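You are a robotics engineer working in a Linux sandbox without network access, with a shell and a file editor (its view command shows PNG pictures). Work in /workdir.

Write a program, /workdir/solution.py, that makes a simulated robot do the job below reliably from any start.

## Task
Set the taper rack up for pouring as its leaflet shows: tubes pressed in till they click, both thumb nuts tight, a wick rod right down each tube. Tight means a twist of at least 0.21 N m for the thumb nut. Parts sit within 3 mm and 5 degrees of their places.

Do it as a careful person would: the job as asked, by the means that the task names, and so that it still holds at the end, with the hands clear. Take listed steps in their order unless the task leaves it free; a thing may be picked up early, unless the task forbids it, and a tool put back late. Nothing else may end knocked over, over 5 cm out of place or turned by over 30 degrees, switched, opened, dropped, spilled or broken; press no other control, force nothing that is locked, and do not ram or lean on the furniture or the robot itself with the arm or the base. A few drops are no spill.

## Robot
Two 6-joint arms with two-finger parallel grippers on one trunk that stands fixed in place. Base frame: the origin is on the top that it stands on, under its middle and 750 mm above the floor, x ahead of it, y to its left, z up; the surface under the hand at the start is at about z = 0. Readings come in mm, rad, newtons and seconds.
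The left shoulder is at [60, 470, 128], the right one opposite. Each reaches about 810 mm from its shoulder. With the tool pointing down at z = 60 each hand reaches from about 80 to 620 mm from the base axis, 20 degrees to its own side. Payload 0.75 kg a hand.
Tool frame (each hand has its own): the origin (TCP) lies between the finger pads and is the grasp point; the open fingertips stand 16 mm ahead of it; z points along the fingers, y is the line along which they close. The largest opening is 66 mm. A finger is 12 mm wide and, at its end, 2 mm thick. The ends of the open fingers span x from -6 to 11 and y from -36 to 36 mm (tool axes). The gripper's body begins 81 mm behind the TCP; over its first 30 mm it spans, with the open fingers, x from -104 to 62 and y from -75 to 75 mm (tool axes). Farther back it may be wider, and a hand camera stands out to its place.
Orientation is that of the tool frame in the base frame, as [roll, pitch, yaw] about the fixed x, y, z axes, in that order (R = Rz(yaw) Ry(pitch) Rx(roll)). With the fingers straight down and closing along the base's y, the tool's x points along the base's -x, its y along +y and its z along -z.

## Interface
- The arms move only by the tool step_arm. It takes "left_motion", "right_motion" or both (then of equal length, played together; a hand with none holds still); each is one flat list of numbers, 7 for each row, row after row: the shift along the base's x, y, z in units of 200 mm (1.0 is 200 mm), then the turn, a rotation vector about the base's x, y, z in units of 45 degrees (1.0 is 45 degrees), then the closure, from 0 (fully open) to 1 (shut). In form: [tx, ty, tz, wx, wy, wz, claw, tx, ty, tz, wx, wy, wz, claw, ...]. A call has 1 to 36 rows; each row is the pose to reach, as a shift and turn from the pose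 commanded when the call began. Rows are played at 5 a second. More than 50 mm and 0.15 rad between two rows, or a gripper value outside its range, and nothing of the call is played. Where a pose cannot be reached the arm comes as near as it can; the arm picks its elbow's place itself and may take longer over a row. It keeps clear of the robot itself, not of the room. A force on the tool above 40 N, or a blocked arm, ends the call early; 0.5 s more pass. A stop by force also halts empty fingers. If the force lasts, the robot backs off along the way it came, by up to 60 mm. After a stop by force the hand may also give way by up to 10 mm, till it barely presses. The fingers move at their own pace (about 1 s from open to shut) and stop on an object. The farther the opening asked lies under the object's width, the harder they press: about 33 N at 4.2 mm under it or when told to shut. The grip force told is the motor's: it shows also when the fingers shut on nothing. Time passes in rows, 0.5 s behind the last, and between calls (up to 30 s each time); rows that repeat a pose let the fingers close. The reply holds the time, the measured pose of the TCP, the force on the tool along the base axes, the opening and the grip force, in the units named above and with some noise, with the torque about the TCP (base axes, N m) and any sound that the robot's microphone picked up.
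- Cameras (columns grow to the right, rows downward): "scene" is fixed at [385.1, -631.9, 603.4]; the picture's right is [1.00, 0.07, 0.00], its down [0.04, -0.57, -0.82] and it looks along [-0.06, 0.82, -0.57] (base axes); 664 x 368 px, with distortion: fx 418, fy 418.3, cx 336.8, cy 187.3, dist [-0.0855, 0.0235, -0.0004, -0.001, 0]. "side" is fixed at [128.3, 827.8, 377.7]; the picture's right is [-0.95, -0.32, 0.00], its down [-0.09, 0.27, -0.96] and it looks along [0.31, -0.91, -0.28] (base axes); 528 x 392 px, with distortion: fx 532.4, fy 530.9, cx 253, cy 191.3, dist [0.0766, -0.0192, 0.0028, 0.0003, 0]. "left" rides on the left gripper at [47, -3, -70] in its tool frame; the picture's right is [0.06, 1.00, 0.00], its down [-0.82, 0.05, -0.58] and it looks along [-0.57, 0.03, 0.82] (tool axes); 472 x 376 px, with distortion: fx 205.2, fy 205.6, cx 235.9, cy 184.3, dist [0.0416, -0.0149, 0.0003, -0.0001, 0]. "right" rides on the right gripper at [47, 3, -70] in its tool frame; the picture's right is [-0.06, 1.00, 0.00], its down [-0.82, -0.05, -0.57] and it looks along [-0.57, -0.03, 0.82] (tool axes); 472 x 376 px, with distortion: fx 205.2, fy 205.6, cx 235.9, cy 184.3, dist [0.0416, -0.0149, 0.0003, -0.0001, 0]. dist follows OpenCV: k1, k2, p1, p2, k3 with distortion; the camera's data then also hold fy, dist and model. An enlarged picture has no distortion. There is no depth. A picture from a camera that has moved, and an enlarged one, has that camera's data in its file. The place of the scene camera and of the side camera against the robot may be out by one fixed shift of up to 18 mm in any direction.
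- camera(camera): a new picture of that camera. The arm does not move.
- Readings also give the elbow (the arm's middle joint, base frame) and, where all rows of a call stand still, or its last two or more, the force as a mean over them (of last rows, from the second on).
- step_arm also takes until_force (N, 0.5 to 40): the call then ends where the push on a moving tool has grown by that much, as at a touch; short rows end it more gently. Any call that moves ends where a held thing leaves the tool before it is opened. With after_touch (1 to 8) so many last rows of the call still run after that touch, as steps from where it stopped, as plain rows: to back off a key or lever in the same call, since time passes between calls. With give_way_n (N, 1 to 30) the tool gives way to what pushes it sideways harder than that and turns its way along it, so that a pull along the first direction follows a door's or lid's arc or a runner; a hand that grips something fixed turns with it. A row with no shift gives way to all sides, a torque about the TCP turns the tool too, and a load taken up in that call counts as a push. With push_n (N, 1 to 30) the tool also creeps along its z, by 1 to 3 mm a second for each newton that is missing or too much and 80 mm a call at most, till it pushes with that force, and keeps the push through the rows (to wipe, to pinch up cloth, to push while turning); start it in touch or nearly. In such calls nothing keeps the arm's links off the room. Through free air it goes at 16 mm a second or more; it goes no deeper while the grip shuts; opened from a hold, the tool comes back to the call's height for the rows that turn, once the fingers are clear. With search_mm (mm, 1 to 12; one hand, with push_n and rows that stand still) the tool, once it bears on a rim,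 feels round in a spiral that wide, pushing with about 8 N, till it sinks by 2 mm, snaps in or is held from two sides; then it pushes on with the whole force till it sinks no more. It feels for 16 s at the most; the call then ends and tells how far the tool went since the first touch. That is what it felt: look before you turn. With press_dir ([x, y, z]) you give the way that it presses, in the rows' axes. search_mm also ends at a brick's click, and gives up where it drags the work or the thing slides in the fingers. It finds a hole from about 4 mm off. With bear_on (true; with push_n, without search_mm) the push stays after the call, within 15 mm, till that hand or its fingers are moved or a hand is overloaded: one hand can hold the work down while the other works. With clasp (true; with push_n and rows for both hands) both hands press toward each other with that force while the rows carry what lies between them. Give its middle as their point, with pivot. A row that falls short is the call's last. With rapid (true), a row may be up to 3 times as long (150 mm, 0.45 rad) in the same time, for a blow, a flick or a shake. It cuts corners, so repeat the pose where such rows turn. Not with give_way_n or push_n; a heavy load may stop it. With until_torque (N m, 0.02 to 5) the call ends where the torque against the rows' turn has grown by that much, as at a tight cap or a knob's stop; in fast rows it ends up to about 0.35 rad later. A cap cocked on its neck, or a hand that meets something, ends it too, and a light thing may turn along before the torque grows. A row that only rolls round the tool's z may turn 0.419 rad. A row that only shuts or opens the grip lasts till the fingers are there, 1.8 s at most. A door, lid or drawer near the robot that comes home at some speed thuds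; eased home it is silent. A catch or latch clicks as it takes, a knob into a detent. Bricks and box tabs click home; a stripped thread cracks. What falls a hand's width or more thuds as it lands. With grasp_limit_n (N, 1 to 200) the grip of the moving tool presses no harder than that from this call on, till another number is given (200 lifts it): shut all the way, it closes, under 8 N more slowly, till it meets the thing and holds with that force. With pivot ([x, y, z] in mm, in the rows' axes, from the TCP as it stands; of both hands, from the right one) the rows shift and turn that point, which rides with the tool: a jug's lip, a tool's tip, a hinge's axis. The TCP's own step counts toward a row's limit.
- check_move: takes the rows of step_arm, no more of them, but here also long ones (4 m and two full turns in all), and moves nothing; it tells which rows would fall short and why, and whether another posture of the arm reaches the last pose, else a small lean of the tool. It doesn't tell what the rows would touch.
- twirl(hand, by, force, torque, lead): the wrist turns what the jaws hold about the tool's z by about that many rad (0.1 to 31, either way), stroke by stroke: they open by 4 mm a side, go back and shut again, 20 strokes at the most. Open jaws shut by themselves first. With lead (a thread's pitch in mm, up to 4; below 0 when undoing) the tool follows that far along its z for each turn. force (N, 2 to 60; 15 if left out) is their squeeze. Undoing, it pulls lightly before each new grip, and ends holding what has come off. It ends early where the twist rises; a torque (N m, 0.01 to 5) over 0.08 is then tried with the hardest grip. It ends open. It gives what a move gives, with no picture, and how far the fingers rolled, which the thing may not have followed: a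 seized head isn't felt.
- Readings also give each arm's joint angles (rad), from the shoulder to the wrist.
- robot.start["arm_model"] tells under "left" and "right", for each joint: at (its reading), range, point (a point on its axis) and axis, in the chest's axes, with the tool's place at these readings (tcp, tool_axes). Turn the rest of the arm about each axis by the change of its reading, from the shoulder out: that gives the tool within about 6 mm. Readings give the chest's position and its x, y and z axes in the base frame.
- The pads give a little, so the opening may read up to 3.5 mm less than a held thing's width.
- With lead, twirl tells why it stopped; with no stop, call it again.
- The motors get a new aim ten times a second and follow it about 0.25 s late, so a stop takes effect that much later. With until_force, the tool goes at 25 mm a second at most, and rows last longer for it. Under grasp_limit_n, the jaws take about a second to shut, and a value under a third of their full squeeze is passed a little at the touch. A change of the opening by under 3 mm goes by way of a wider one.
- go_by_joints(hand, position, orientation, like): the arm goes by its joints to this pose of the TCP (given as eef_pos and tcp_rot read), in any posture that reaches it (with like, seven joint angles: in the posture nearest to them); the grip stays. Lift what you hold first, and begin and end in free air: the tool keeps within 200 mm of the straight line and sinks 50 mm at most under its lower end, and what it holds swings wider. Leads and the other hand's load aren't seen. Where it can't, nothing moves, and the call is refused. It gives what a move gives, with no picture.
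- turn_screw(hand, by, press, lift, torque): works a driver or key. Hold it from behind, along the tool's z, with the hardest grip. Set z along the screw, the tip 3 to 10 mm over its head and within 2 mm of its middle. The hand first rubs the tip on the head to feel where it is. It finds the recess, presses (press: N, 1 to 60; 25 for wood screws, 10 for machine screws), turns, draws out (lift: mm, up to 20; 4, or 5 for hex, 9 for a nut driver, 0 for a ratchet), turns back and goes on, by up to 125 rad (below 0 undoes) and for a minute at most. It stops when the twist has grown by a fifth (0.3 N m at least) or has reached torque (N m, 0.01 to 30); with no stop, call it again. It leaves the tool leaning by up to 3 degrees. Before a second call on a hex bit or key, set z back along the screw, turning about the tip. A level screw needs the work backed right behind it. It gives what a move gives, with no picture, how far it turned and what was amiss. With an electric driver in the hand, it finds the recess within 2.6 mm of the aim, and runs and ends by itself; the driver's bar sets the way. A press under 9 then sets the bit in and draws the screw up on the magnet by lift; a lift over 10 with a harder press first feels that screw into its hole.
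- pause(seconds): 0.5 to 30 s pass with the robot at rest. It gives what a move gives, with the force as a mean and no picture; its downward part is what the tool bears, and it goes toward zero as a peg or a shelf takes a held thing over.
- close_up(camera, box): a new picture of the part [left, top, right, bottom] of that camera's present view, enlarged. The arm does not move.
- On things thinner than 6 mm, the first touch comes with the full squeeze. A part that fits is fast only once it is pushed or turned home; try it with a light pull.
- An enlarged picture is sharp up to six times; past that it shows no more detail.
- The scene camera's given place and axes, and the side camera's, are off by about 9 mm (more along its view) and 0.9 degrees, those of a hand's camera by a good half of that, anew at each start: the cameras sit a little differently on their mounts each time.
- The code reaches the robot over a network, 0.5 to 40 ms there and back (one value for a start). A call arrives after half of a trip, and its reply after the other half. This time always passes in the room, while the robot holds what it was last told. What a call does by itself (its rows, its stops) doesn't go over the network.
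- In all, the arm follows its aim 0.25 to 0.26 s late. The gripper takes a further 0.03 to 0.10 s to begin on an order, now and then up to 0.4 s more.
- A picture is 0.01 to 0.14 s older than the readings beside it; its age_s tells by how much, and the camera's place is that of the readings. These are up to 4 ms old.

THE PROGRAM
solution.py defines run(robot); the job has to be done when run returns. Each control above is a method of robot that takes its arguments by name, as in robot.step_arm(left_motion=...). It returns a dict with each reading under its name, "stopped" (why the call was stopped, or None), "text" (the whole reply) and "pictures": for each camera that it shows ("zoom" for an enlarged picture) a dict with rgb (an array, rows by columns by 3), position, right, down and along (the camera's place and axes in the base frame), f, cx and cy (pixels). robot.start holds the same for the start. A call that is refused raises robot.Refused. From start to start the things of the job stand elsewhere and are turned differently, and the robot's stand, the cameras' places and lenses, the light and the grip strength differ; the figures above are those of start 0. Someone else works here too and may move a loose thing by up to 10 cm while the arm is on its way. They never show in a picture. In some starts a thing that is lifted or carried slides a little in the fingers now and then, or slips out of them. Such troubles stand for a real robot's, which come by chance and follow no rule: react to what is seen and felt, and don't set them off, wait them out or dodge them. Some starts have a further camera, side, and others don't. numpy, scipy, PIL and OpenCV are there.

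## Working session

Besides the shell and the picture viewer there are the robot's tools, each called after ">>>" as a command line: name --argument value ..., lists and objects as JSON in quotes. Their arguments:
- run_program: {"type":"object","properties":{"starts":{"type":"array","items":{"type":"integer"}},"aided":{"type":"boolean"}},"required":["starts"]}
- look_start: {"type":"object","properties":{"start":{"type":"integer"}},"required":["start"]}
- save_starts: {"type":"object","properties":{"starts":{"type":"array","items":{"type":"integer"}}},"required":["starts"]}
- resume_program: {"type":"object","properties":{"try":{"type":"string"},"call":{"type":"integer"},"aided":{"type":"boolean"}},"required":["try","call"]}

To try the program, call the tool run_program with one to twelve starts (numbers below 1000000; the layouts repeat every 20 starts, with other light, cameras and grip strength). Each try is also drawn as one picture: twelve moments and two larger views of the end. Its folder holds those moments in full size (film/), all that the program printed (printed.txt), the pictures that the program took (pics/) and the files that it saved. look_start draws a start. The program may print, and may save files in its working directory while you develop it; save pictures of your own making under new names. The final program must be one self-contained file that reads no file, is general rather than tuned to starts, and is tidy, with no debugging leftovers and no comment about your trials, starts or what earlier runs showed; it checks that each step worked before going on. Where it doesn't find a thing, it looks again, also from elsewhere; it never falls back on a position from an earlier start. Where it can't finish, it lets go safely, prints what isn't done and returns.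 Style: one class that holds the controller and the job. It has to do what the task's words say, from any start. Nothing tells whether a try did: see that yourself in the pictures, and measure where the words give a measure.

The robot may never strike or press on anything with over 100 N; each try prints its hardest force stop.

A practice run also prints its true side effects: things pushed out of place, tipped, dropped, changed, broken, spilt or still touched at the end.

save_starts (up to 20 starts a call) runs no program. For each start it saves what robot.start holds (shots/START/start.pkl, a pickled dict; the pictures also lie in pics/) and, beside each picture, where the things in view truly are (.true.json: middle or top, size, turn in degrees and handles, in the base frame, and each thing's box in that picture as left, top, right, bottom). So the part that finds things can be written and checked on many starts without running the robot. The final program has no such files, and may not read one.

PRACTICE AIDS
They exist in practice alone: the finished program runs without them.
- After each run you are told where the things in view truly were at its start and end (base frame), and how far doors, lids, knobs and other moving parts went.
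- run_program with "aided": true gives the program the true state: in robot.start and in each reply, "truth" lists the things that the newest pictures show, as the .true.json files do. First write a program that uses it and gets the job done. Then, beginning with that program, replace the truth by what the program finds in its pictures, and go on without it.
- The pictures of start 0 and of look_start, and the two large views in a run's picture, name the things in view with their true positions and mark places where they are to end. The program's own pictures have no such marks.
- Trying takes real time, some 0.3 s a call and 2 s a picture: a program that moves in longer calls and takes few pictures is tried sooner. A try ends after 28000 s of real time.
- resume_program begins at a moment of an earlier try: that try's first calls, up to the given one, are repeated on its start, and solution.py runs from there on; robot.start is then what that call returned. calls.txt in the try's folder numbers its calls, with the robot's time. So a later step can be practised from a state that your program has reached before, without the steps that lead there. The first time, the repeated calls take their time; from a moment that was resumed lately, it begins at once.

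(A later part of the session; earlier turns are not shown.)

```bash
cd /workdir && ls && wc -l src/*.py && cat build.sh && cat src/7more.py
```

```text
E_rack.pkl
E_rods.pkl
E_trough.pkl
E_tubes.pkl
__pycache__
base0.py
build.sh
ck.py
ck_data.py
dev.py
e1.py
f2.py
fing.pkl
geo.py
heldrods.pkl
k2.py
kin.py
last.py
lay.py
lib.py
m3.py
meas.py
mont.py
ns.py
ns2.py
old
p1.py
p10.py
p11.py
p12.py
p13.py
p14.py
p15.py
p16.py
p17.py
p2.py
p3.py
p4.py
p5.py
p6.py
p7.py
p8.py
p9.py
pics
rd.sh
reach.py
reg.py
runs
shots
show.py
solution.py
src
start0
summ.py
t1.py
t10.py
t11.py
t12.py
t13.py
t14.py
t15.py
t16.py
t2.py
t3.py
t4.py
t5.py
t6.py
t7.py
t8.py
t9.py
tw.py
v1.py
v2.py
v3.py
v4.py
v5.py
v6.py
v7.py
v8.py
vis.py
x_a.py
x_drop.py
x_nut.py
x_settle.py
x_tube.py
x_tw.py
   188 src/1geo.py
   217 src/2vis.py
   150 src/3shapes.py
   147 src/4find.py
   429 src/5job.py
   307 src/6steps.py
   406 src/7more.py
    48 src/7zrun.py
   100 src/8dev.py
     4 src/9run.py
  1996 total
#!/bin/bash
# usage: build.sh [experiment.py]
cd /workdir
if [ -n "$1" ]; then cat src/[1-7]*.py src/8dev.py "$@" > solution.py; else cat src/[1-7]*.py src/9run.py > solution.py; fi
python3 -m py_compile solution.py && wc -l solution.py

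    # Tubes and rods: taken from their block, or from where they have fallen

    def plan_pick(self, arm, part, places, tilt):
        """Cost, number and tool pose of the handiest of these upright parts, for a tool at this tilt."""
        plans = []
        for k, where in enumerate(places):
            poses = self.around(arm, carry(where, UP * part.holds[0]), [tilt])
            cost, goal = self.best_pose(arm, poses, part.gaps[0], self.obstacles(axis=where[:3, 3]), 590, 40)
            plans.append((cost + reach(arm, where[:3, 3]) / 200, k, goal))
        return min(plans, key=lambda plan: plan[0])

    def plan_hole(self, arm, part, holes, tilt, hold):
        """Cost, x and tool pose for letting go, at one of the holes, of a part held at this tilt and height."""
        plans, points = [], self.obstacles()
        for x in holes:
            poses = self.around(arm, carry(self.where(self.rack), (x, 0, part.level + hold)), [tilt], part.span)
            cost, goal = self.best_pose(arm, poses, part.gaps[1], points, part.most, part.headroom)
            plans.append((cost + 3 * (x != holes[0]), x, goal))
        return min(plans, key=lambda plan: plan[0])

    def plan_fetch(self, block, x):
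        """The arm and the tilt for bringing a part from its block to a hole."""
        part, best = block.part, (np.inf, self.nearest_arm(self.where(block)[:3, 3]), block.part.tilts[0])
        places = [self.where(block) @ pose(slot) for slot in block.filled or block.slots]
        for arm, tilt in itertools.product(self.arms, part.tilts):
            cost = self.plan_hole(arm, part, [x], tilt, part.holds[0])[0]
            if cost < best[0]:
                best = min(best, (cost + self.plan_pick(arm, part, places, tilt)[0], arm, tilt), key=lambda plan: plan[0])
        return best[1:]

    def retrieve(self, part, holes, last):
        """Takes up a fallen part so that it can go into one of the holes, if need be after laying it in the open.
        Unless it is the last, it is left for later if it is hard to find or to get at."""
        hold = part.holds[:2][-1]
        choices = {arm.hand: [(self.plan_hole(arm, part, holes, tilt, hold)[0], tilt, hold) for tilt in part.tilts]
                   for arm in self.arms}
        for _ in range(3):
            where = self.seek(part, last)
            if where is None:
                return False
            cost, goal, arm = min(((*self.plan_grip(arm, part, where, choices[arm.hand]), arm) for arm in self.arms),
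                                  key=lambda plan: plan[0])
            if cost < 10:
                self.pick_up(arm, part, where, goal)
                return True
            cost, goal, arm = self.plan_shift(part, where)
            if goal is None or cost > 10 and not last:
                return False
            self.pick_up(arm, part, where, goal)
            taker = min(self.arms, key=lambda arm: choices[arm.hand][-1][0])
            self.lay_down(arm, taker, (part.tilts[-1], hold))
        return False

    def fetch(self, block, holes):
        part, (arm, tilt) = block.part, self.plan_fetch(block, holes[0])
        found = self.standing(block, self.inspect(arm, block))[:len(holes)]
        if len(found) == len(holes):
            self.lost.pop(part.name, None)
        if len(found) in (0, len(holes)) or part.name in self.lost:
            block.filled = [slot for slot, _ in found]
        if (part.name in self.lost or not found) and self.retrieve(part, holes, not found):
            return
        if not found:
            raise RuntimeError(f'no further {part.name} is to be had')
        _, k, pick = self.plan_pick(arm, part, [where for _, where in found], tilt)
        if pick is None:
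            raise RuntimeError(f'the {block.name} is out of reach')
        others = [slot for slot in block.filled if slot != found[k][0]]
        block.filled = others
        try:
            self.grasp(arm, pick, part.gaps[0], part, found[k][1])
        finally:
            block.filled = others if arm.load else others + [found[k][0]]
        self.lift(arm, 45)

    def take(self, block, done):
        """Sees to it that a hand holds a tube or rod; returns the arm, a hole that is not done and the pose for it."""
        arm = self.nearest_arm(self.where(block)[:3, 3])
        holes = sorted(set(HOLES) - set(done), key=lambda x: -reach(arm, carry(self.where(self.rack), (x, 0, 0))))
        if not self.carrier():
            self.fetch(block, holes)
        arm = self.carrier()
        if arm.load.source is None or arm.load.tries:
            self.check_lean(arm)
        _, x, goal = self.plan_hole(arm, block.part, holes, lean_of(arm.load.held) / DEG, inv(arm.load.held)[2, 3])
        if goal is None:
            self.put_back(arm)
            raise RuntimeError(f'the rack is out of reach with the {block.part.name} held like this')
        return arm, x, goal

    # Tubes

    def set_tube(self):
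        if not self.carrier():
            self.swing_rack()
        arm, x, goal = self.take(self.tube_block, self.tubes_in)
        seat, ahead = self.where(self.rack) @ pose((x, 0, BASE_TOP)), unit(goal[:3, 0] * (-1, -1, 0))
        over = leaned(arm, self.upright(arm, goal, raised(seat, 28)), self.tip(arm))
        backs = np.linspace(0, 2 * max(0, lean_of(arm.load.held) / DEG - 25), 4)
        view = self.best_pose(arm, [(-back / 20, pose(-back * ahead) @ over) for back in backs], 22, self.obstacles(), 600)[1]
        self.fly(arm, over if view is None else view, until_force=10)
        shots = self.look_at_rack(arm, carry(seat, surface([box((-50, -50, 0), (50, 50, 0)), drum(0, 0, 0, 125, 12)])))
        self.check_load(arm, shots, spread((3, 3, 0.01), (2, 2, 6)))
        seat, latched = pose(ahead * (0, 0, 2.5, -2.5, 5, -5)[arm.load.tries % 6]) @ self.on_rack(x, BASE_TOP), self.latched
        if np.linalg.norm((carry(self.tool(arm), self.tip(arm)) - seat[:3, 3])[:2]) > 12:
            self.travel(arm, leaned(arm, self.upright(arm, goal, raised(seat, 20)), self.tip(arm)), 10, until_force=10)
        self.settle(arm, self.upright(arm, goal, raised(seat, 4)), self.tip(arm))
        arm.load.tries += 1
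        for depth, force in ((26, 9), (8, 12)):
            self.sink(arm, depth, force)
            if self.latched > latched:
                self.tubes_in.append(x)
                self.add_to_rack(TUBE, x, TUBE_TOP)
                return self.release(arm, TUBE.gaps[1])
        raise RuntimeError('the tube does not click in')

    def press_tubes(self):
        """Presses on the tubes, by their rim or their rod, till all that were heard to pop out have clicked again."""
        tips = np.array([3.0, 0.0, 16.0])
        for x in list(dict.fromkeys(self.rods_in[::-1] + self.tubes_in[::-1])) * 2:
            if self.latched >= len(self.tubes_in):
                return
            top, gap = (ROD_TOP, 2) if x in self.rods_in else (TUBE_TOP, 13)
            arm = self.nearest_arm(self.on_rack(x, 0)[:3, 3])
            self.inspect(arm, self.rack)
            point = self.on_rack(x, top + 3)[:3, 3]
            poses = [(cost, goal @ pose(-tips)) for cost, goal in self.around(arm, point, range(0, 31, 3), 90)]
            goal = self.best_pose(arm, poses, gap, self.obstacles(axis=point), 590, 12)[1]
            if goal is None:
                raise RuntimeError('a tube is out of reach')
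            arm.claw = 1 - gap / 66
            self.fly(arm, leaned(arm, raised(goal, 25), tips))
            self.settle(arm, raised(goal, 9), tips)
            self.sink(arm, 24, 11)
            self.lift(arm, 40)
        if self.latched < len(self.tubes_in):
            raise RuntimeError('a tube that has popped out does not click in again')

    # Trough

    def plan_ends(self, arm, where, held):
        """Cost and tool pose for a trough that lies like this in the fingers to be there, either way round."""
        poses = self.facing(arm, [where @ flat(0, 0, yaw) @ inv(held) for yaw in (0, np.pi)])
        high = where[2, 3] > 50
        return self.best_pose(arm, poses, 60, self.obstacles(but=self.trough) - 50 * UP * high, 580, 45 * high)

    def plan_trough(self, arms, where):
        """The arm and its pose for taking the trough from there, such that it can also set it on the rack."""
        plans = []
        for arm, tilt in itertools.product(arms, (0, 8, 16, 24)):
            held = inv(pose((0, 0, 21), tool_axes(0, tilt * DEG)))
            cost, pick = self.plan_ends(arm, where, held)
            plans.append((cost + self.plan_ends(arm, raised(self.where(self.rack), SHOULDER_TOP), held)[0] + tilt / 30, arm, pick))
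        cost, arm, pick = min(plans, key=lambda plan: plan[0])
        if np.isinf(cost):
            raise RuntimeError('the trough is out of reach')
        return arm, pick

    def take_trough(self, arm, where):
        self.grasp(arm, self.plan_trough([arm], where)[1], 62, TROUGH, where, self.trough)
        self.trough.pose = None
        self.lift(arm, 45)

    def check_trough(self, arm):
        """Tells whether the trough lies on the posts' shoulders; one that sits higher on the rack is taken up again."""
        where = self.check_seat(arm, TROUGH, 0, SHOULDER_TOP, spread((3, 4, 1.5), (3, 3, 8)))
        if where is None:
            return False
        off = carry(inv(self.on_rack(0, SHOULDER_TOP)) @ where, [(x, 0, 0) for x in POSTS]) - np.outer(POSTS, (1, 0, 0))
        if np.abs(off).max() > 3:
            self.take_trough(arm, where)
            return False
        self.add_to_rack(TROUGH, 0, SHOULDER_TOP)
        self.trough_on, self.rack.focus = True, 80
        return True

    def set_trough(self):
        trough = self.trough
        if trough.pose is None and not self.carrier():
            arm = self.nearest_arm(self.rack.pose[:3, 3])
            self.view(arm, self.on_rack(0, SHOULDER_TOP)[:3, 3], 220, bearing(arm, self.rack.pose[:3, 3]))
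            if self.check_trough(arm):
                return
            if not arm.load:
                self.suppose(trough, (*self.lost.pop('trough', self.rack.pose[:3, 3])[:2], 0), (50, 50, 1))
                self.inspect(self.nearest_arm(self.where(trough)[:3, 3]), trough)
        if not self.carrier():
            arm = self.plan_trough(self.arms, self.where(trough))[0]
            self.inspect(arm, trough)
            self.take_trough(arm, trough.pose)
        arm, ends = self.carrier(), [(x, 0, 0) for x in POSTS]
        self.check_load(arm, self.inspect(arm, self.rack)[:1], spread((0.5, 3, 0.5), (2, 0.5, 2)))
        held, seat = arm.load.held, self.on_rack(0, SHOULDER_TOP)
        goals = self.facing(arm, [seat @ flat(0, 0, yaw) @ inv(held) for yaw in (0, np.pi)])
        goal = self.best_pose(arm, goals, 60, self.obstacles() - 50 * UP, 605, 30)[1]
        if goal is None:
            self.put_back(arm)
            raise RuntimeError('the rack is out of reach with the trough held like this')
        self.fly(arm, raised(goal, 36))
        self.settle(arm, raised(goal, 27), carry(held, ends), 0.6)
        self.sink(arm, 18, 6)
        if carry(inv(seat) @ self.tool(arm) @ held, ends)[:, 2].max() > 14:
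            raise RuntimeError('the trough does not go down over the studs')
        self.release(arm, 62)
        if not self.check_trough(arm):
            raise RuntimeError('the trough does not lie on the posts')

    # Thumb nuts

    def plan_nut(self, arm, nut, tilts):
        poses = self.around(arm, carry(nut.pose, (0, 0, 20.5)), tilts)
        return self.best_pose(arm, poses, 42, self.obstacles(but=nut), 595, 20)

    def take_nut(self, arm, nut, tilts):
        self.inspect(arm, nut)
        goal = self.plan_nut(arm, nut, tilts)[1]
        if goal is None:
            raise RuntimeError('a nut is out of reach')
        self.grasp(arm, goal, 42, NUT, nut.pose, nut)
        nut.pose = None
        self.lift(arm, 45)

    def note_nut(self, where):
        nut = next(nut for nut in self.nuts if nut.pose is None)
        self.suppose(nut, (*where[:2, 3], 0), (4, 4, 0.1))
        nut.pose = self.where(nut)
        self.lost.pop('nut', None)
        return nut

    def right_nut(self, taker, last):
        """Finds a fallen nut and, grip by grip, stands it upright on the table."""
        for _ in range(6):
            where = self.seek(NUT, last)
            if where is None:
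                return
            if where[2, 2] > 0.97 and abs(where[2, 3]) < 5:
                self.note_nut(where)
                return
            _, goal, arm = self.plan_shift(NUT, where)
            if goal is None:
                return
            self.pick_up(arm, NUT, where, goal)
            if where[2, 2] < -0.5:
                self.lay_down(arm, arm, (50, NUT.holds[0]))
            else:
                self.lay_down(arm, taker)

    def fetch_nut(self, arm):
        """Takes a nut straight from above; one that cannot be had like that is first set down in the open."""
        known = sum(nut.pose is not None for nut in self.nuts)
        if known + len(self.nuts_on) < len(POSTS) and ('nut' in self.lost or not known):
            self.right_nut(arm, not known)
        rated = [(self.plan_nut(arm, nut, [0])[0], reach(arm, nut.pose[:3, 3]), nut) for nut in self.nuts if nut.pose is not None]
        if not rated:
            raise RuntimeError('no further nut is to be had')
        cost, _, nut = min(rated, key=lambda entry: 1000 * (entry[0] > 4) + entry[1])
        if cost > 4:
            tilts = range(0, 31, 10)
            helper = min(self.arms, key=lambda helper: self.plan_nut(helper, nut, tilts)[0])
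            self.take_nut(helper, nut, tilts)
            nut = self.note_nut(self.lay_down(helper, arm))
        self.take_nut(arm, nut, [0])

    def face_stud(self, arm, x):
        """Looks at a stud from close by; returns the hand's azimuth for the work on it."""
        top = carry(self.where(self.rack), (x, 0, STUD_TOP))
        azimuth = bearing(arm, top) + wrap(heading(self.where(self.rack)[:3, 1]) - bearing(arm, top), np.pi)
        self.view(arm, top, 150, azimuth)
        self.take_aim(arm)
        self.look_at_rack(arm, top + surface([box((-40, -40, -12), (40, 40, -12))]))
        return azimuth

    def over_stud(self, arm, x, z):
        return carry(inv(self.on_rack(x, z)) @ self.tool(arm), self.tip(arm))[2]

    def start_nut(self, arm, x):
        """Puts a nut on the plain end of a stud; returns the height of its underside."""
        azimuth = self.face_stud(arm, x)
        self.check_load(arm, [self.shoot_load(arm)], spread((2, 2, 0.01), 2))
        goal = self.upright(arm, pose(axes=tool_axes(azimuth)), self.on_rack(x, STUD_TOP))
        if goal[2, 2] > -np.cos(8 * DEG):
            self.lay_down(arm, arm)
            raise RuntimeError('the nut has swung in the fingers')
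        self.travel(arm, leaned(arm, raised(goal, 14), self.tip(arm), 605), 10)
        self.settle(arm, raised(goal, 4), self.tip(arm), 0.6)
        self.sink(arm, 14, 6, 0.8)
        height = self.over_stud(arm, x, STUD_TOP)
        if height > -2.2:
            raise RuntimeError('the nut does not go on its stud')
        if height < -8:
            self.lift(arm, 35)
            self.lay_down(arm, arm)
            raise RuntimeError('the nut meets no thread')
        self.nuts_on.append(x)
        arm.load = None
        return STUD_TOP - 4

    def resume_nut(self, arm, x):
        """Brings the open fingers round a nut that is on its stud; returns the height of its underside."""
        azimuth = self.face_stud(arm, x)
        where = self.check_seat(arm, NUT, x, PLATE_TOP + 4, spread((2, 2, 0.01), (1, 1, 5)))
        if where is None:
            self.nuts_on.remove(x)
            self.lost['nut'] = self.on_rack(x, 0)[:3, 3]
            raise RuntimeError('the nut is no longer on its stud')
        bottom = max(PLATE_TOP, carry(inv(self.rack.pose), where[:3, 3])[2])
        goal, arm.claw = pose(self.on_rack(x, bottom + 20.5)[:3, 3], tool_axes(azimuth)), 1 - 42 / 66
        self.travel(arm, leaned(arm, raised(goal, 25), self.tip(arm), 605), 10)
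        self.settle(arm, goal, self.tip(arm), 0.6)
        return bottom

    def wrist_room(self, arm, way):
        """How far the last joint can still turn clockwise (way 1) or back (way -1), with that sign."""
        return 2.8 * way - np.sign(arm.axes[ROLL] @ arm.tool[:3, 2]) * self.angles(arm)[ROLL]

    def new_grip(self, arm, x, bottom, force):
        """Opens, winds the wrist back, follows the nut down and grips it with that force."""
        self.jaws(arm, 42)
        self.roll(arm, self.wrist_room(arm, -1))
        self.step(arm, [np.r_[np.zeros(5), -np.clip(self.over_stud(arm, x, bottom + 4.5), -1.0, 2.2)]])
        self.jaws(arm, 0, grasp_limit_n=force)
        if not 23 < self.sense(arm, 'finger_gap') < 31:
            raise RuntimeError('the nut is not between the fingers')

    def tighten(self, arm, x):
        """Short strokes with the full grip; tells whether the nut has borne a twist over the one asked for.
        A weak grip slips before the first marks are reached, but each stroke takes the nut a little further."""
        for mark in TWIST_MARKS:
            self.new_grip(arm, x, PLATE_TOP, 200)
            if self.roll(arm, 0.8, 0.21, until_torque=mark)['stopped']:
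                return True
        return False

    def run_down(self, arm, x, bottom):
        """Spins a nut down with a light grip, stroke by stroke, and tightens it."""
        self.jaws(arm, 0, grasp_limit_n=10)
        tries = 0
        while tries < 3:
            angle, near = self.wrist_room(arm, 1), bottom < PLATE_TOP + 2
            stopped = self.roll(arm, angle, **({'until_torque': 0.1} if near else {}))['stopped']
            bottom -= angle * PITCH / (2 * np.pi)
            if stopped or bottom < PLATE_TOP - 1.5:
                if self.tighten(arm, x):
                    return self.release(arm, 44)
                tries += 1
            self.new_grip(arm, x, max(bottom - 0.5, PLATE_TOP), 10)
        raise RuntimeError('the nut does not get tight')

    def set_nut(self):
        free = set(self.nuts_on if len(self.nuts_on) > len(self.nuts_tight) else POSTS) - set(self.nuts_tight)
        x = min(free, key=lambda x: reach(self.left, carry(self.where(self.rack), (x, 0, 0))))
        arm = self.nearest_arm(carry(self.where(self.rack), (x, 0, 0)))
        if self.carrier() and not arm.load:
            self.lay_down(self.carrier(), arm)
        if x not in self.nuts_on and not arm.load:
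            self.fetch_nut(arm)
        self.run_down(arm, x, self.resume_nut(arm, x) if x in self.nuts_on else self.start_nut(arm, x))
        where = self.check_seat(arm, NUT, x, PLATE_TOP, spread((1, 1, 0.01), (1, 1, 5)))
        if where is None or carry(inv(self.rack.pose), where[:3, 3])[2] > PLATE_TOP + 2.5:
            raise RuntimeError('the nut does not sit on the trough')
        self.nuts_tight.append(x)
        self.add_to_rack(NUT, x, PLATE_TOP)

    # Wick rods

    def check_rod(self, arm, x):
        """Tells whether a rod is right down the tube at x; one that stands higher is drawn out again."""
        where = self.check_seat(arm, ROD, x, ROD_TOP, spread((2, 2, 0.01), (2.5, 2.5, 7)))
        if where is None:
            return False
        if carry(inv(self.rack.pose), where[:3, 3])[2] < ROD_TOP + 6:
            self.rods_in.append(x)
            self.add_to_rack(ROD, x, ROD_TOP)
            return True
        pick = min((self.plan_pick(arm, ROD, [where], tilt) for tilt in ROD.tilts), key=lambda plan: plan[0])[2]
        if pick is not None:
            self.grasp(arm, pick, ROD.gaps[1], ROD, where)
            arm.load.source = None
            self.lift(arm, 90)
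        return False

    def set_rod(self):
        if 'rod' in self.lost and not self.carrier():
            arm = self.nearest_arm(self.rack.pose[:3, 3])
            self.inspect(arm, self.rack)
            if any(not arm.load and self.check_rod(arm, x) for x in HOLES if x not in self.rods_in):
                return
        arm, x, goal = self.take(self.rod_block, self.rods_in)
        tilt = min(lean_of(arm.load.held), 35 * DEG)
        self.view(arm, carry(self.where(self.rack), (x, 0, TUBE_TOP)), 185 / np.cos(tilt + 0.2), heading(goal[:3, 2]), tilt)
        self.check_load(arm, [self.look_at_rack(arm)[0], self.shoot_load(arm)], spread((0.6, 0.6, 0.01), (1, 1, 3)), 0)
        goal, held = self.upright(arm, goal, self.on_rack(x, TUBE_TOP)), arm.load.held
        path = [leaned(arm, raised(goal, z), carry(held, (0, 0, -ROD_LENGTH - 0.7 * min(z, 0))), 572)
                for z in np.linspace(14, ROD.level - ROD_LENGTH - TUBE_TOP, 19)]
        self.fly(arm, leaned(arm, raised(path[0], 18), self.tip(arm)))
        self.settle(arm, path[0], self.tip(arm), 1.0)
        arm.load.tries += 1
        if not self.descend(arm, path, 8):
            raise RuntimeError('the rod met something on the way down')
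        self.release(arm, ROD.gaps[1])
        if lean_of(held) > 42 * DEG:
            self.inspect(arm, self.rack)
        if not self.check_rod(arm, x):
            self.lost['rod'] = self.on_rack(x, 0)[:3, 3]
            raise RuntimeError('the rod is not down its tube')
```

```bash
cd /workdir && cat src/5job.py
```

```text
SAFE_HEIGHT = 160.0
TWIST_MARKS = (0.34, 0.32, 0.3, 0.28, 0.26, 0.25, 0.24, 0.23)  # N m beyond the wrist's friction; 0.21 counts as tight
SLID = spread(0, (40, 0, 0))  # a long thing that lies elsewhere along its own length still shows most of its edges
SURVEY = [('left', 130, 230, 0), ('left', 130, 230, 18), ('right', 130, -130, 0), ('right', 130, -130, 18)]
FURTHER_SURVEY = [('left', 300, 300, 8), ('right', 300, -200, 8), ('left', 260, 90, 10), ('left', 150, 420, 5),
                  ('right', 150, -300, 5)]


class Job:
    """Controller of both arms, and the job. A step that goes amiss raises RuntimeError."""

    def __init__(self, robot):
        self.robot, self.reading = robot, robot.start
        self.tubes_in, self.trough_on, self.nuts_on, self.nuts_tight, self.rods_in = [], False, [], [], []
        self.latched, self.lost, self.vain_searches, self.area = 0, {}, 0, None
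        self.left, self.right = self.arms = [arm_of(robot.start, hand) for hand in ('left', 'right')]
        self.state, self.cov = np.zeros(20), np.diag(np.tile(FLAW_SPREAD, 2) ** 2)
        self.rng, self.body = np.random.default_rng(0), robot_surface(self.arms)
        for k, arm in enumerate(self.arms):
            arm.flaws, arm.lens = slice(10 * k, 10 * k + 10), robot.start['pictures'][arm.hand]
            arm.claw, arm.way, arm.aim = 0.0, np.zeros(6), self.read(arm)[:3, :3]
            arm.load, arm.parked, arm.calibrated = None, False, False
            given = pose_of(arm.lens['position'], [arm.lens[key] for key in ('right', 'down', 'along')])
            arm.mount = inv(self.read(arm)) @ given
        self.things = []
        self.rack = self.new_thing('rack', rack_shape(), (135, 30, 20), np.pi)
        self.rod_block = self.new_thing('rod block', block_shape(40), (50, 50, 40), np.pi / 2)
        self.tube_block = self.new_thing('tube block', block_shape(22), (50, 50, 22), np.pi / 2)
        self.trough = self.new_thing('trough', trough_shape(), (130, 25, 10), np.pi)
        self.nuts = [self.new_thing('nut', nut_shape(), (14, 14, 15), 0.1) for _ in POSTS]
        for block, part, top in ((self.tube_block, TUBE, 107), (self.rod_block, ROD, 134)):
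            block.part, block.slots = part, [(*slot, top) for slot in SLOTS]
            block.filled = list(block.slots)

    def new_thing(self, name, shape, size, period):
        """A thing on the table; its x, y and yaw join the arms' flaws in the Kalman filter's state."""
        first = len(self.state)
        self.state, self.cov = np.pad(self.state, (0, 3)), np.pad(self.cov, (0, 3))
        self.things.append(SimpleNamespace(name=name, shape=shape, size=size, period=period, part=None, filled=[],
                                           pose=None, focus=size[2], index=slice(first, first + 3)))
        return self.things[-1]

    # Readings

    def call(self, name, **arguments):
        try:
            reply = getattr(self.robot, name)(**arguments)
        except self.robot.Refused as refusal:
            raise RuntimeError(f'the robot refused a call: {refusal}') from refusal
        if 'left_eef_pos' in reply:
            self.reading = reply
        heard = str(reply.get('heard'))
        self.latched += heard.count('snap') - heard.count('pop')
        return reply

    def sense(self, arm, name):
        return np.array(self.reading[f'{arm.hand}_{name}'])

    def angles(self, arm):
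        return self.sense(arm, 'joint angles')[JOINTS]

    def read(self, arm):
        return pose(self.sense(arm, 'eef_pos'), Rotation.from_euler('xyz', self.sense(arm, 'tcp_rot')).as_matrix())

    def error(self, arm, angles):
        """How far the tool truly lies from where it is read, as far as the pictures have shown."""
        tool, jacobian = forward(arm, angles)
        return apart(tool, forward(arm, angles + flaw_effects(jacobian) @ self.state[arm.flaws])[0])

    def tool(self, arm):
        return nudged(self.read(arm), self.error(arm, self.angles(arm)))

    # Motion. Friction leaves each joint a dead band behind its command; arm.way tells on which side.

    def angles_for(self, arm, goal):
        rounding = apart(self.read(arm), forward(arm, self.angles(arm))[0])
        angles = posture(arm, goal)[0]
        for _ in range(3):
            angles = solve(arm, nudged(goal, rounding - self.error(arm, angles)), angles)[0]
        return angles

    def play(self, arm, twists, **options):
        """One row for each twist. Keeps track of the commanded axes, and of what the fingers hold."""
        rows, before = [np.r_[twist[3:] / 200, twist[:3] / (45 * DEG), arm.claw] for twist in twists], self.read(arm)
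        reply = self.call('step_arm', **{f'{arm.hand}_motion': np.ravel(rows).tolist()}, **options)
        reset = 'now the measured' in (reply['stopped'] or '')
        arm.aim = self.read(arm)[:3, :3] if reset else turn(twists[-1][:3]) @ arm.aim
        if arm.load and self.sense(arm, 'finger_gap') < arm.load.part.width - 6:
            name, arm.load = arm.load.part.name, None
            self.lost[name] = (before + self.read(arm))[:3, 3] / 2 * (1, 1, 0)
            raise RuntimeError(f'the {name} has left the fingers')
        return reply

    def step(self, arm, twists, **options):
        """Plays turns and shifts from the commanded pose, with further rows where a step is too long."""
        path = [np.zeros(6)]
        for twist in twists:
            change = twist - path[-1]
            count = 1 + int(max(np.linalg.norm(change[:3]) / 0.145, np.linalg.norm(change[3:]) / 48))
            path += list(np.linspace(path[-1], twist, count + 1)[1:])
        return self.play(arm, path[1:37], **options)

    def glide(self, arm, end, pace, **options):
        """A straight, eased move of the TCP to these joint angles, led by the joints' dead bands."""
        start = self.angles(arm)
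        first, jacobian = forward(arm, start)
        before, lead = first, arm.way * dead_band(jacobian)
        whole = apart(first, forward(arm, end)[0])
        count = int(min(30, 1 + max(np.linalg.norm(whole[3:]) / pace, np.linalg.norm(whole[:3]) / 0.085)))
        way, twists = arm.way, []
        for part in np.r_[np.arange(1, count + 1) / count, 1]:
            part = part * part * (3 - 2 * part)
            there, jacobian = forward(arm, start + part * (end - start))
            there[:3, 3] = first[:3, 3] + part * whole[3:]
            way = np.clip(way + np.linalg.lstsq(jacobian, apart(before, there), rcond=None)[0] / 0.002, -1, 1)
            twists.append(apart(first, there) + jacobian @ (way * dead_band(jacobian) - lead))
            before = there
        arm.way, arm.parked = way, False
        reply = self.step(arm, twists, **options)
        if not (options and reply['stopped']) and np.linalg.norm(apart(self.read(arm), there)[3:]) > 30:
            raise RuntimeError('the arm does not get where it should')
        return reply

    def travel(self, arm, goal, pace=28.0, **options):
        start, end = self.angles(arm), self.angles_for(arm, goal)
        if np.linalg.norm(end - start) > 2.6:
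            self.glide(arm, (start + end) / 2, pace, **options)
        return self.glide(arm, end, pace, **options)

    def tip(self, arm):
        """The end of the fingers or of what they hold, in tool axes."""
        return carry(arm.load.held, arm.load.part.tip) if arm.load else 16 * UP

    def aloft(self, arm, goal):
        """The pose over this one at which the hand and its load pass above everything, however they turn."""
        tip = self.tip(arm)
        return leaned(arm, raised(goal, max(0, SAFE_HEIGHT + np.linalg.norm(tip) - goal[2, 3])), tip)

    def rise(self, arm):
        if self.tool(arm)[2, 3] - np.linalg.norm(self.tip(arm)) < SAFE_HEIGHT - 15:
            self.travel(arm, self.aloft(arm, self.tool(arm)))

    def other(self, arm):
        return self.right if arm is self.left else self.left

    def park(self, arm):
        if not arm.parked:
            self.rise(arm)
            side = np.sign(arm.shoulder[1])
            self.travel(arm, pose((290, 400 * side, 280), tool_axes(-20 * DEG * side)))
            arm.parked = True

    def fly(self, arm, goal, **options):
        """Up, across and down to a pose, with the other arm out of the way."""
        self.park(self.other(arm))
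        self.rise(arm)
        via = self.aloft(arm, goal)
        reply = self.travel(arm, via)
        return self.travel(arm, goal, 16, **options) if np.abs(via - goal).max() > 1e-6 else reply

    def approach(self, arm, goal):
        """Straight to a pose if the hand is close to it, else through the free air above."""
        off = apart(self.tool(arm), goal)
        if np.linalg.norm(off[3:5]) < 15 and np.linalg.norm(off[:3]) < 0.3:
            return self.travel(arm, goal, 12)
        return self.fly(arm, goal)

    def settle(self, arm, goal, points, tolerance=0.5):
        """Brings points of the tool (tool axes) over their goals. Each try comes in slowly and from the side
        that the joints turn from on the way down, so that their friction acts alike every time."""
        down = np.where(self.angles_for(arm, raised(goal, -10)) > self.angles_for(arm, goal), 1, -1)
        down[SHOULDER] = 1
        for gain in (1, 1, 0.8, 0.6) + 8 * (0.45,):
            here, jacobian = forward(arm, self.angles(arm))
            band = dead_band(jacobian)
            angles = self.angles(arm) + gain * (self.angles_for(arm, goal) - self.angles(arm)) + (down - arm.way) * band
            reply = self.step(arm, [apart(here, forward(arm, angles - down * (2 * band + 0.016) * share)[0])
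                                    for share in (1, 1, 0.7, 0.45, 0.25, 0.1, 0, 0)])
            arm.way = down
            if reply['stopped'] or self.sense(arm, 'ft_force')[2] > 8:
                raise RuntimeError('the hand met something in its way')
            miss = np.atleast_2d(carry(self.tool(arm), points) - carry(goal, points))
            if np.linalg.norm(miss[:, :2], axis=1).max() < tolerance and np.abs(miss[:, 2]).max() < 1 + 2 * tolerance:
                return
            tolerance *= 1.12
        raise RuntimeError('the hand does not come to rest where it should')

    def sink(self, arm, depth, force, pace=1.5):
        """Straight down, till the push has grown by force; tells whether it has."""
        depths = np.linspace(0, depth, min(35, int(depth / pace) + 1) + 1)[1:]
        return bool(self.step(arm, [np.r_[np.zeros(5), -z] for z in depths], until_force=force)['stopped'])

    def descend(self, arm, path, force):
        """Follows tool poses downward; tells whether it got through. The joints' friction can stop a move
        too, so only a stop without headway counts."""
        for _ in range(6):
            here = self.tool(arm)
            ahead = [apart(here, there) for there in path if there[2, 3] < here[2, 3] - 2][:12]
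            if not ahead:
                return True
            if self.step(arm, ahead, until_force=force)['stopped'] and here[2, 3] - self.tool(arm)[2, 3] < 6:
                break
        return self.tool(arm)[2, 3] < path[-1][2, 3] + 6

    def take_aim(self, arm):
        """Commands the pose that is read, so that the commanded axes are known exactly."""
        place, angles = self.sense(arm, 'eef_pos') + 8 * UP, self.sense(arm, 'tcp_rot')
        self.call('go_by_joints', hand=arm.hand, position=place.tolist(), orientation=angles.tolist(),
                  like=self.sense(arm, 'joint angles').tolist())
        arm.aim, arm.way = Rotation.from_euler('xyz', angles).as_matrix(), np.zeros(6)

    def roll(self, arm, angle, pace=0.41, **options):
        """Turns the last joint alone, clockwise as the hand sees it."""
        angles = np.linspace(0, angle, int(abs(angle) / pace) + 2)[1:]
        return self.play(arm, [np.r_[arm.aim[:, 2] * wrap(part), 0, 0, 0] for part in angles], **options)

    def jaws(self, arm, gap, **options):
        arm.claw = float(np.clip(1 - gap / 66, 0, 1))
        if self.step(arm, [np.zeros(6)] * 2, **options)['stopped'] and gap > 0:
            self.step(arm, [np.zeros(6)] * 2)

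    # Seeing

    def shoot(self, arm, points=None):
        """A picture of the hand's camera; given points in the base frame, an enlarged one round them."""
        if points is None:
            picture = self.call('camera', camera=arm.hand)['pictures'][arm.hand]
        else:
            size = np.array(arm.lens['rgb'].shape[1::-1])
            spots = np.clip(pixels(arm.lens, carry(inv(self.tool(arm) @ arm.mount), points)), 0, size)
            half = size * np.clip(((np.ptp(spots, axis=0) + 24) / size).max(), 1 / 6, 0.6) / 2
            middle = np.clip((spots.min(0) + spots.max(0)) / 2, half, size - half)
            corners = np.r_[middle - half, middle + half].astype(int).tolist()
            picture = self.call('close_up', camera=arm.hand, box=corners)['pictures']['zoom']
        shot = dict(picture, image=picture['rgb'].astype(np.float32), zoom=picture['f'] / arm.lens['f'],
                    arm=arm, read=self.read(arm), angles=self.angles(arm))
        shot['mask'], shot['camera'] = finger_mask(shot, arm.mount, self.sense(arm, 'finger_gap')), self.camera(shot)
        return shot

    def camera(self, shot):
        return nudged(shot['read'], self.error(shot['arm'], shot['angles'])) @ shot['arm'].mount

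    def fit(self, shape, expected, covs, shots, blockers=()):
        """The best fit of a shape near its expected pose in camera axes: pose, share of edges found, information.
        Each further covariance allows for a mishap, and its fit counts only if it is clearly better."""
        best = None
        for cov in covs:
            starts = [expected] + search(shape, expected, cov, shots[0], blockers, self.rng)
            fit = max((refine(shape, start, expected, cov, shots[:1], blockers) for start in starts), key=lambda fit: fit[1])
            if len(shots) > 1:
                fit = refine(shape, fit[0], expected, cov, shots, blockers)
            if best is None or fit[1] > best[1] + 0.05:
                best = fit
        return best

    def calibrate(self, arm):
        """Finds how the camera sits on the hand from the outline of the open fingers."""
        tips = carry(self.tool(arm), [(8, -45, 16), (8, 45, 16), (-10, 0, -10)])
        shots = [dict(shot, mask=shot['mask'] & False) for shot in (self.shoot(arm), self.shoot(arm, tips))]
        cov = adjoint(arm.mount) @ spread(0.4, (4, 4, 8)) @ adjoint(arm.mount).T
        seen, share, _ = self.fit(finger_shape(66), inv(arm.mount), [cov], shots)
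        if share > 0.7:
            arm.mount = inv(seen)
        return share > 0.7

    def where(self, thing):
        return flat(*self.state[thing.index])

    def whole(self, thing):
        """A thing's shape with the solids of the parts that stand in it."""
        shape = thing.shape
        for slot in thing.filled:
            shape = joined(shape, thing.part.shape, slot, False)
        return shape

    def known(self, but=None):
        return [thing for thing in self.things if thing is not but and thing.pose is not None]

    def extent(self, thing):
        return carry(self.where(thing), surface(self.whole(thing)[1]))

    def blockers(self, shot, but=None):
        """What may hide edges in a shot: solids, their pose in camera axes, and a margin."""
        arm, to_camera = shot['arm'], inv(self.camera(shot))
        found = [(self.whole(thing)[1], to_camera @ self.where(thing), 1.0) for thing in self.known(but)]
        return found + ([(arm.load.part.shape[1], inv(arm.mount) @ arm.load.held, 1.5)] if arm.load else [])

    def suppose(self, thing, place, doubt):
        """Starts a thing's estimate afresh."""
        self.state[thing.index] = place
        self.cov[thing.index, :] = self.cov[:, thing.index] = 0
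        self.cov[thing.index, thing.index] = np.diag(np.square(doubt))

    def locate(self, thing, shots):
        """Fits a thing in shots from one pose, and learns its place and the arm's flaws from that."""
        arm, where = shots[0]['arm'], self.where(thing)
        camera, jacobian = self.camera(shots[0]), forward(arm, shots[0]['angles'])[1]
        from_tool = adjoint(inv(where) @ pose(shots[0]['read'][:3, 3]))
        effect = np.zeros((6, len(self.state)))
        effect[:, arm.flaws] = -from_tool @ jacobian @ flaw_effects(jacobian)
        effect[:, thing.index] = adjoint(pose(axes=where[:3, :3].T))[:, [3, 4, 2]]
        cov = effect @ self.cov @ effect.T + from_tool @ spread(0.2, 0.7) @ from_tool.T
        expected = inv(camera) @ where
        covs = [cov, cov + SLID] if thing.period > 2 else [cov]
        seen, share, information = self.fit(self.whole(thing), expected, covs, shots, self.blockers(shots[0], thing))
        change = twist_of(inv(expected) @ seen)
        if share < (0.63 if thing.name == 'nut' else 0.55) or change @ np.linalg.solve(cov, change) > 45:
            return False
        self.state = self.state + self.cov @ effect.T @ np.linalg.solve(cov, change)
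        gain = np.linalg.solve(np.eye(6) + information @ cov, information)
        self.cov = self.cov - self.cov @ effect.T @ gain @ effect @ self.cov
        thing.pose = self.camera(shots[0]) @ seen
        return True

    def look(self, arm, thing, focus=None):
        """Locates a thing from where the hand is; returns the shots, or None if it is not where it was."""
        self.cov[thing.index, thing.index] += np.diag([2, 2, 0.015]) ** 2
        shots = [self.shoot(arm), self.shoot(arm, self.extent(thing) if focus is None else focus)]
        return shots if self.locate(thing, shots) else None

    def spot(self, shape, expected, covs, shots, but=None):
        """Pose of a part in the base frame, and the share of its edges found."""
        camera = self.camera(shots[0])
        seen, share, _ = self.fit(shape, inv(camera) @ expected, covs, shots, self.blockers(shots[0], but))
        return camera @ seen, share

    def standing(self, block, shots):
        """The parts that stand in a block, as (slot, pose), the clearest first."""
        filled, found, lean = block.filled, [], 1.5 if block.part is ROD else 0.7
        for slot in block.slots:
            cov = about(UP * (block.size[2] - slot[2]), spread((lean, lean, 0.01), (0.6, 0.6, 0.5)))
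            block.filled = [other for other in block.slots if other != slot]
            where, share = self.spot(block.part.shape, block.pose @ pose(slot), [cov], shots)
            if share > 0.54 and (block.part is not ROD or shows_colour(shots[-1], ROD, where)):
                found.append((share, slot, where))
        block.filled = filled
        return [entry[1:] for entry in sorted(found, key=lambda entry: -entry[0])]

    def view(self, arm, point, distance, azimuth, tilt=0.0):
        """Brings a point into the free part of the hand's picture, leaning as little as the reach allows."""
        axes, aim = tool_axes(azimuth, tilt), arm.mount[:3, 3] + distance * unit(np.array([-0.2, 0, 1]))
        goal = leaned(arm, pose(point - axes @ aim, axes), aim, 570)
        if not arm.load:
            self.rise(arm)
            arm.claw = 0.0
        self.fly(arm, self.aloft(arm, goal))

    def view_thing(self, arm, thing):
        x, y, yaw = self.state[thing.index]
        point = np.array([x, y, thing.focus])
        azimuth = bearing(arm, point)
        if thing.period > 2:
            azimuth += wrap(yaw + np.pi / 2 - azimuth, np.pi)
        self.view(arm, point, 240, azimuth)

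    def nearest_arm(self, point):
        return min(self.arms, key=lambda arm: reach(arm, point))

    def overview(self, hand, x, y, tilt):
        arm, axes = getattr(self, hand), tool_axes(0, tilt * DEG)
        self.rise(arm)
        self.travel(arm, leaned(arm, pose(np.array([x, y, 400]) - axes @ arm.mount[:3, 3], axes)))
        return self.shoot(arm)

    def room_round(self, thing, point):
        """Level distance from a point to the nearest known thing but this one."""
        return min([footprint_gap(other, self.where(other), [point])[0] for other in self.known(thing)], default=np.inf)

    def pick_out(self, thing, shots, arm=None):
        """Takes a close look at the likeliest sightings of a thing till one fits it."""
        tried = []
        for _, x, y, yaw in sorted((seen for shot in shots for seen in sightings(shot, self.camera(shot), thing)), reverse=True):
            point = np.array([x, y, 0])
            if len(tried) == 3 or any(np.hypot(x - u, y - v) < 25 for u, v in tried) or self.room_round(thing, point) < 12:
                continue
            tried.append((x, y))
            looker = arm or self.nearest_arm(point)
            self.suppose(thing, (x, y, yaw), (20, 20, 0.12))
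            self.view_thing(looker, thing)
            shot, known = self.shoot(looker), (self.state.copy(), self.cov.copy())
            if self.locate(thing, [shot]) and self.room_round(thing, self.where(thing)[:3, 3]) > 8:
                if not thing.filled or self.standing(thing, [shot, self.shoot(looker, self.extent(thing))]):
                    thing.home = self.where(thing)
                    return True
            (self.state, self.cov), thing.pose = known, None
        return False

    def find(self, thing, shots=(), arm=None):
        """Finds a thing in the given shots, or else in new ones from above the whole table."""
        thing.pose = None
        if self.pick_out(thing, shots, arm):
            return
        for hand, *place in SURVEY + FURTHER_SURVEY:
            self.park(self.other(getattr(self, hand)))
            if self.pick_out(thing, [self.overview(hand, *place)], arm):
                return
        raise RuntimeError(f'the {thing.name} is not to be seen')

    def inspect(self, arm, thing):
        """Close shots of a thing, after finding it again if it has been moved."""
        for _ in range(3):
            if thing.pose is not None:
                self.view_thing(arm, thing)
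                shots = self.look(arm, thing)
                if shots:
                    return shots
            point = self.where(thing)[:3, 3]
            self.view(arm, point, 400, bearing(arm, point))
            self.find(thing, [self.shoot(arm)], arm)
        raise RuntimeError(f'the {thing.name} does not show clearly')

    def survey(self):
        shots = []
        for arm in self.arms:
            self.rise(arm)
        for hand, *place in SURVEY:
            shots.append(self.overview(hand, *place))
            arm = shots[-1]['arm']
            if not arm.calibrated:
                arm.calibrated = self.calibrate(arm)
        self.find(self.rack, shots, self.left)
        self.find(self.tube_block, shots[:2], self.left)
        self.inspect(self.right, self.rack)
        self.find(self.rod_block, shots[2:], self.right)
        for thing in [self.trough] + self.nuts:
            self.find(thing, shots)
        self.area = np.percentile(np.vstack([self.extent(thing) for thing in self.things])[:, :2], (0, 100), 0)
```

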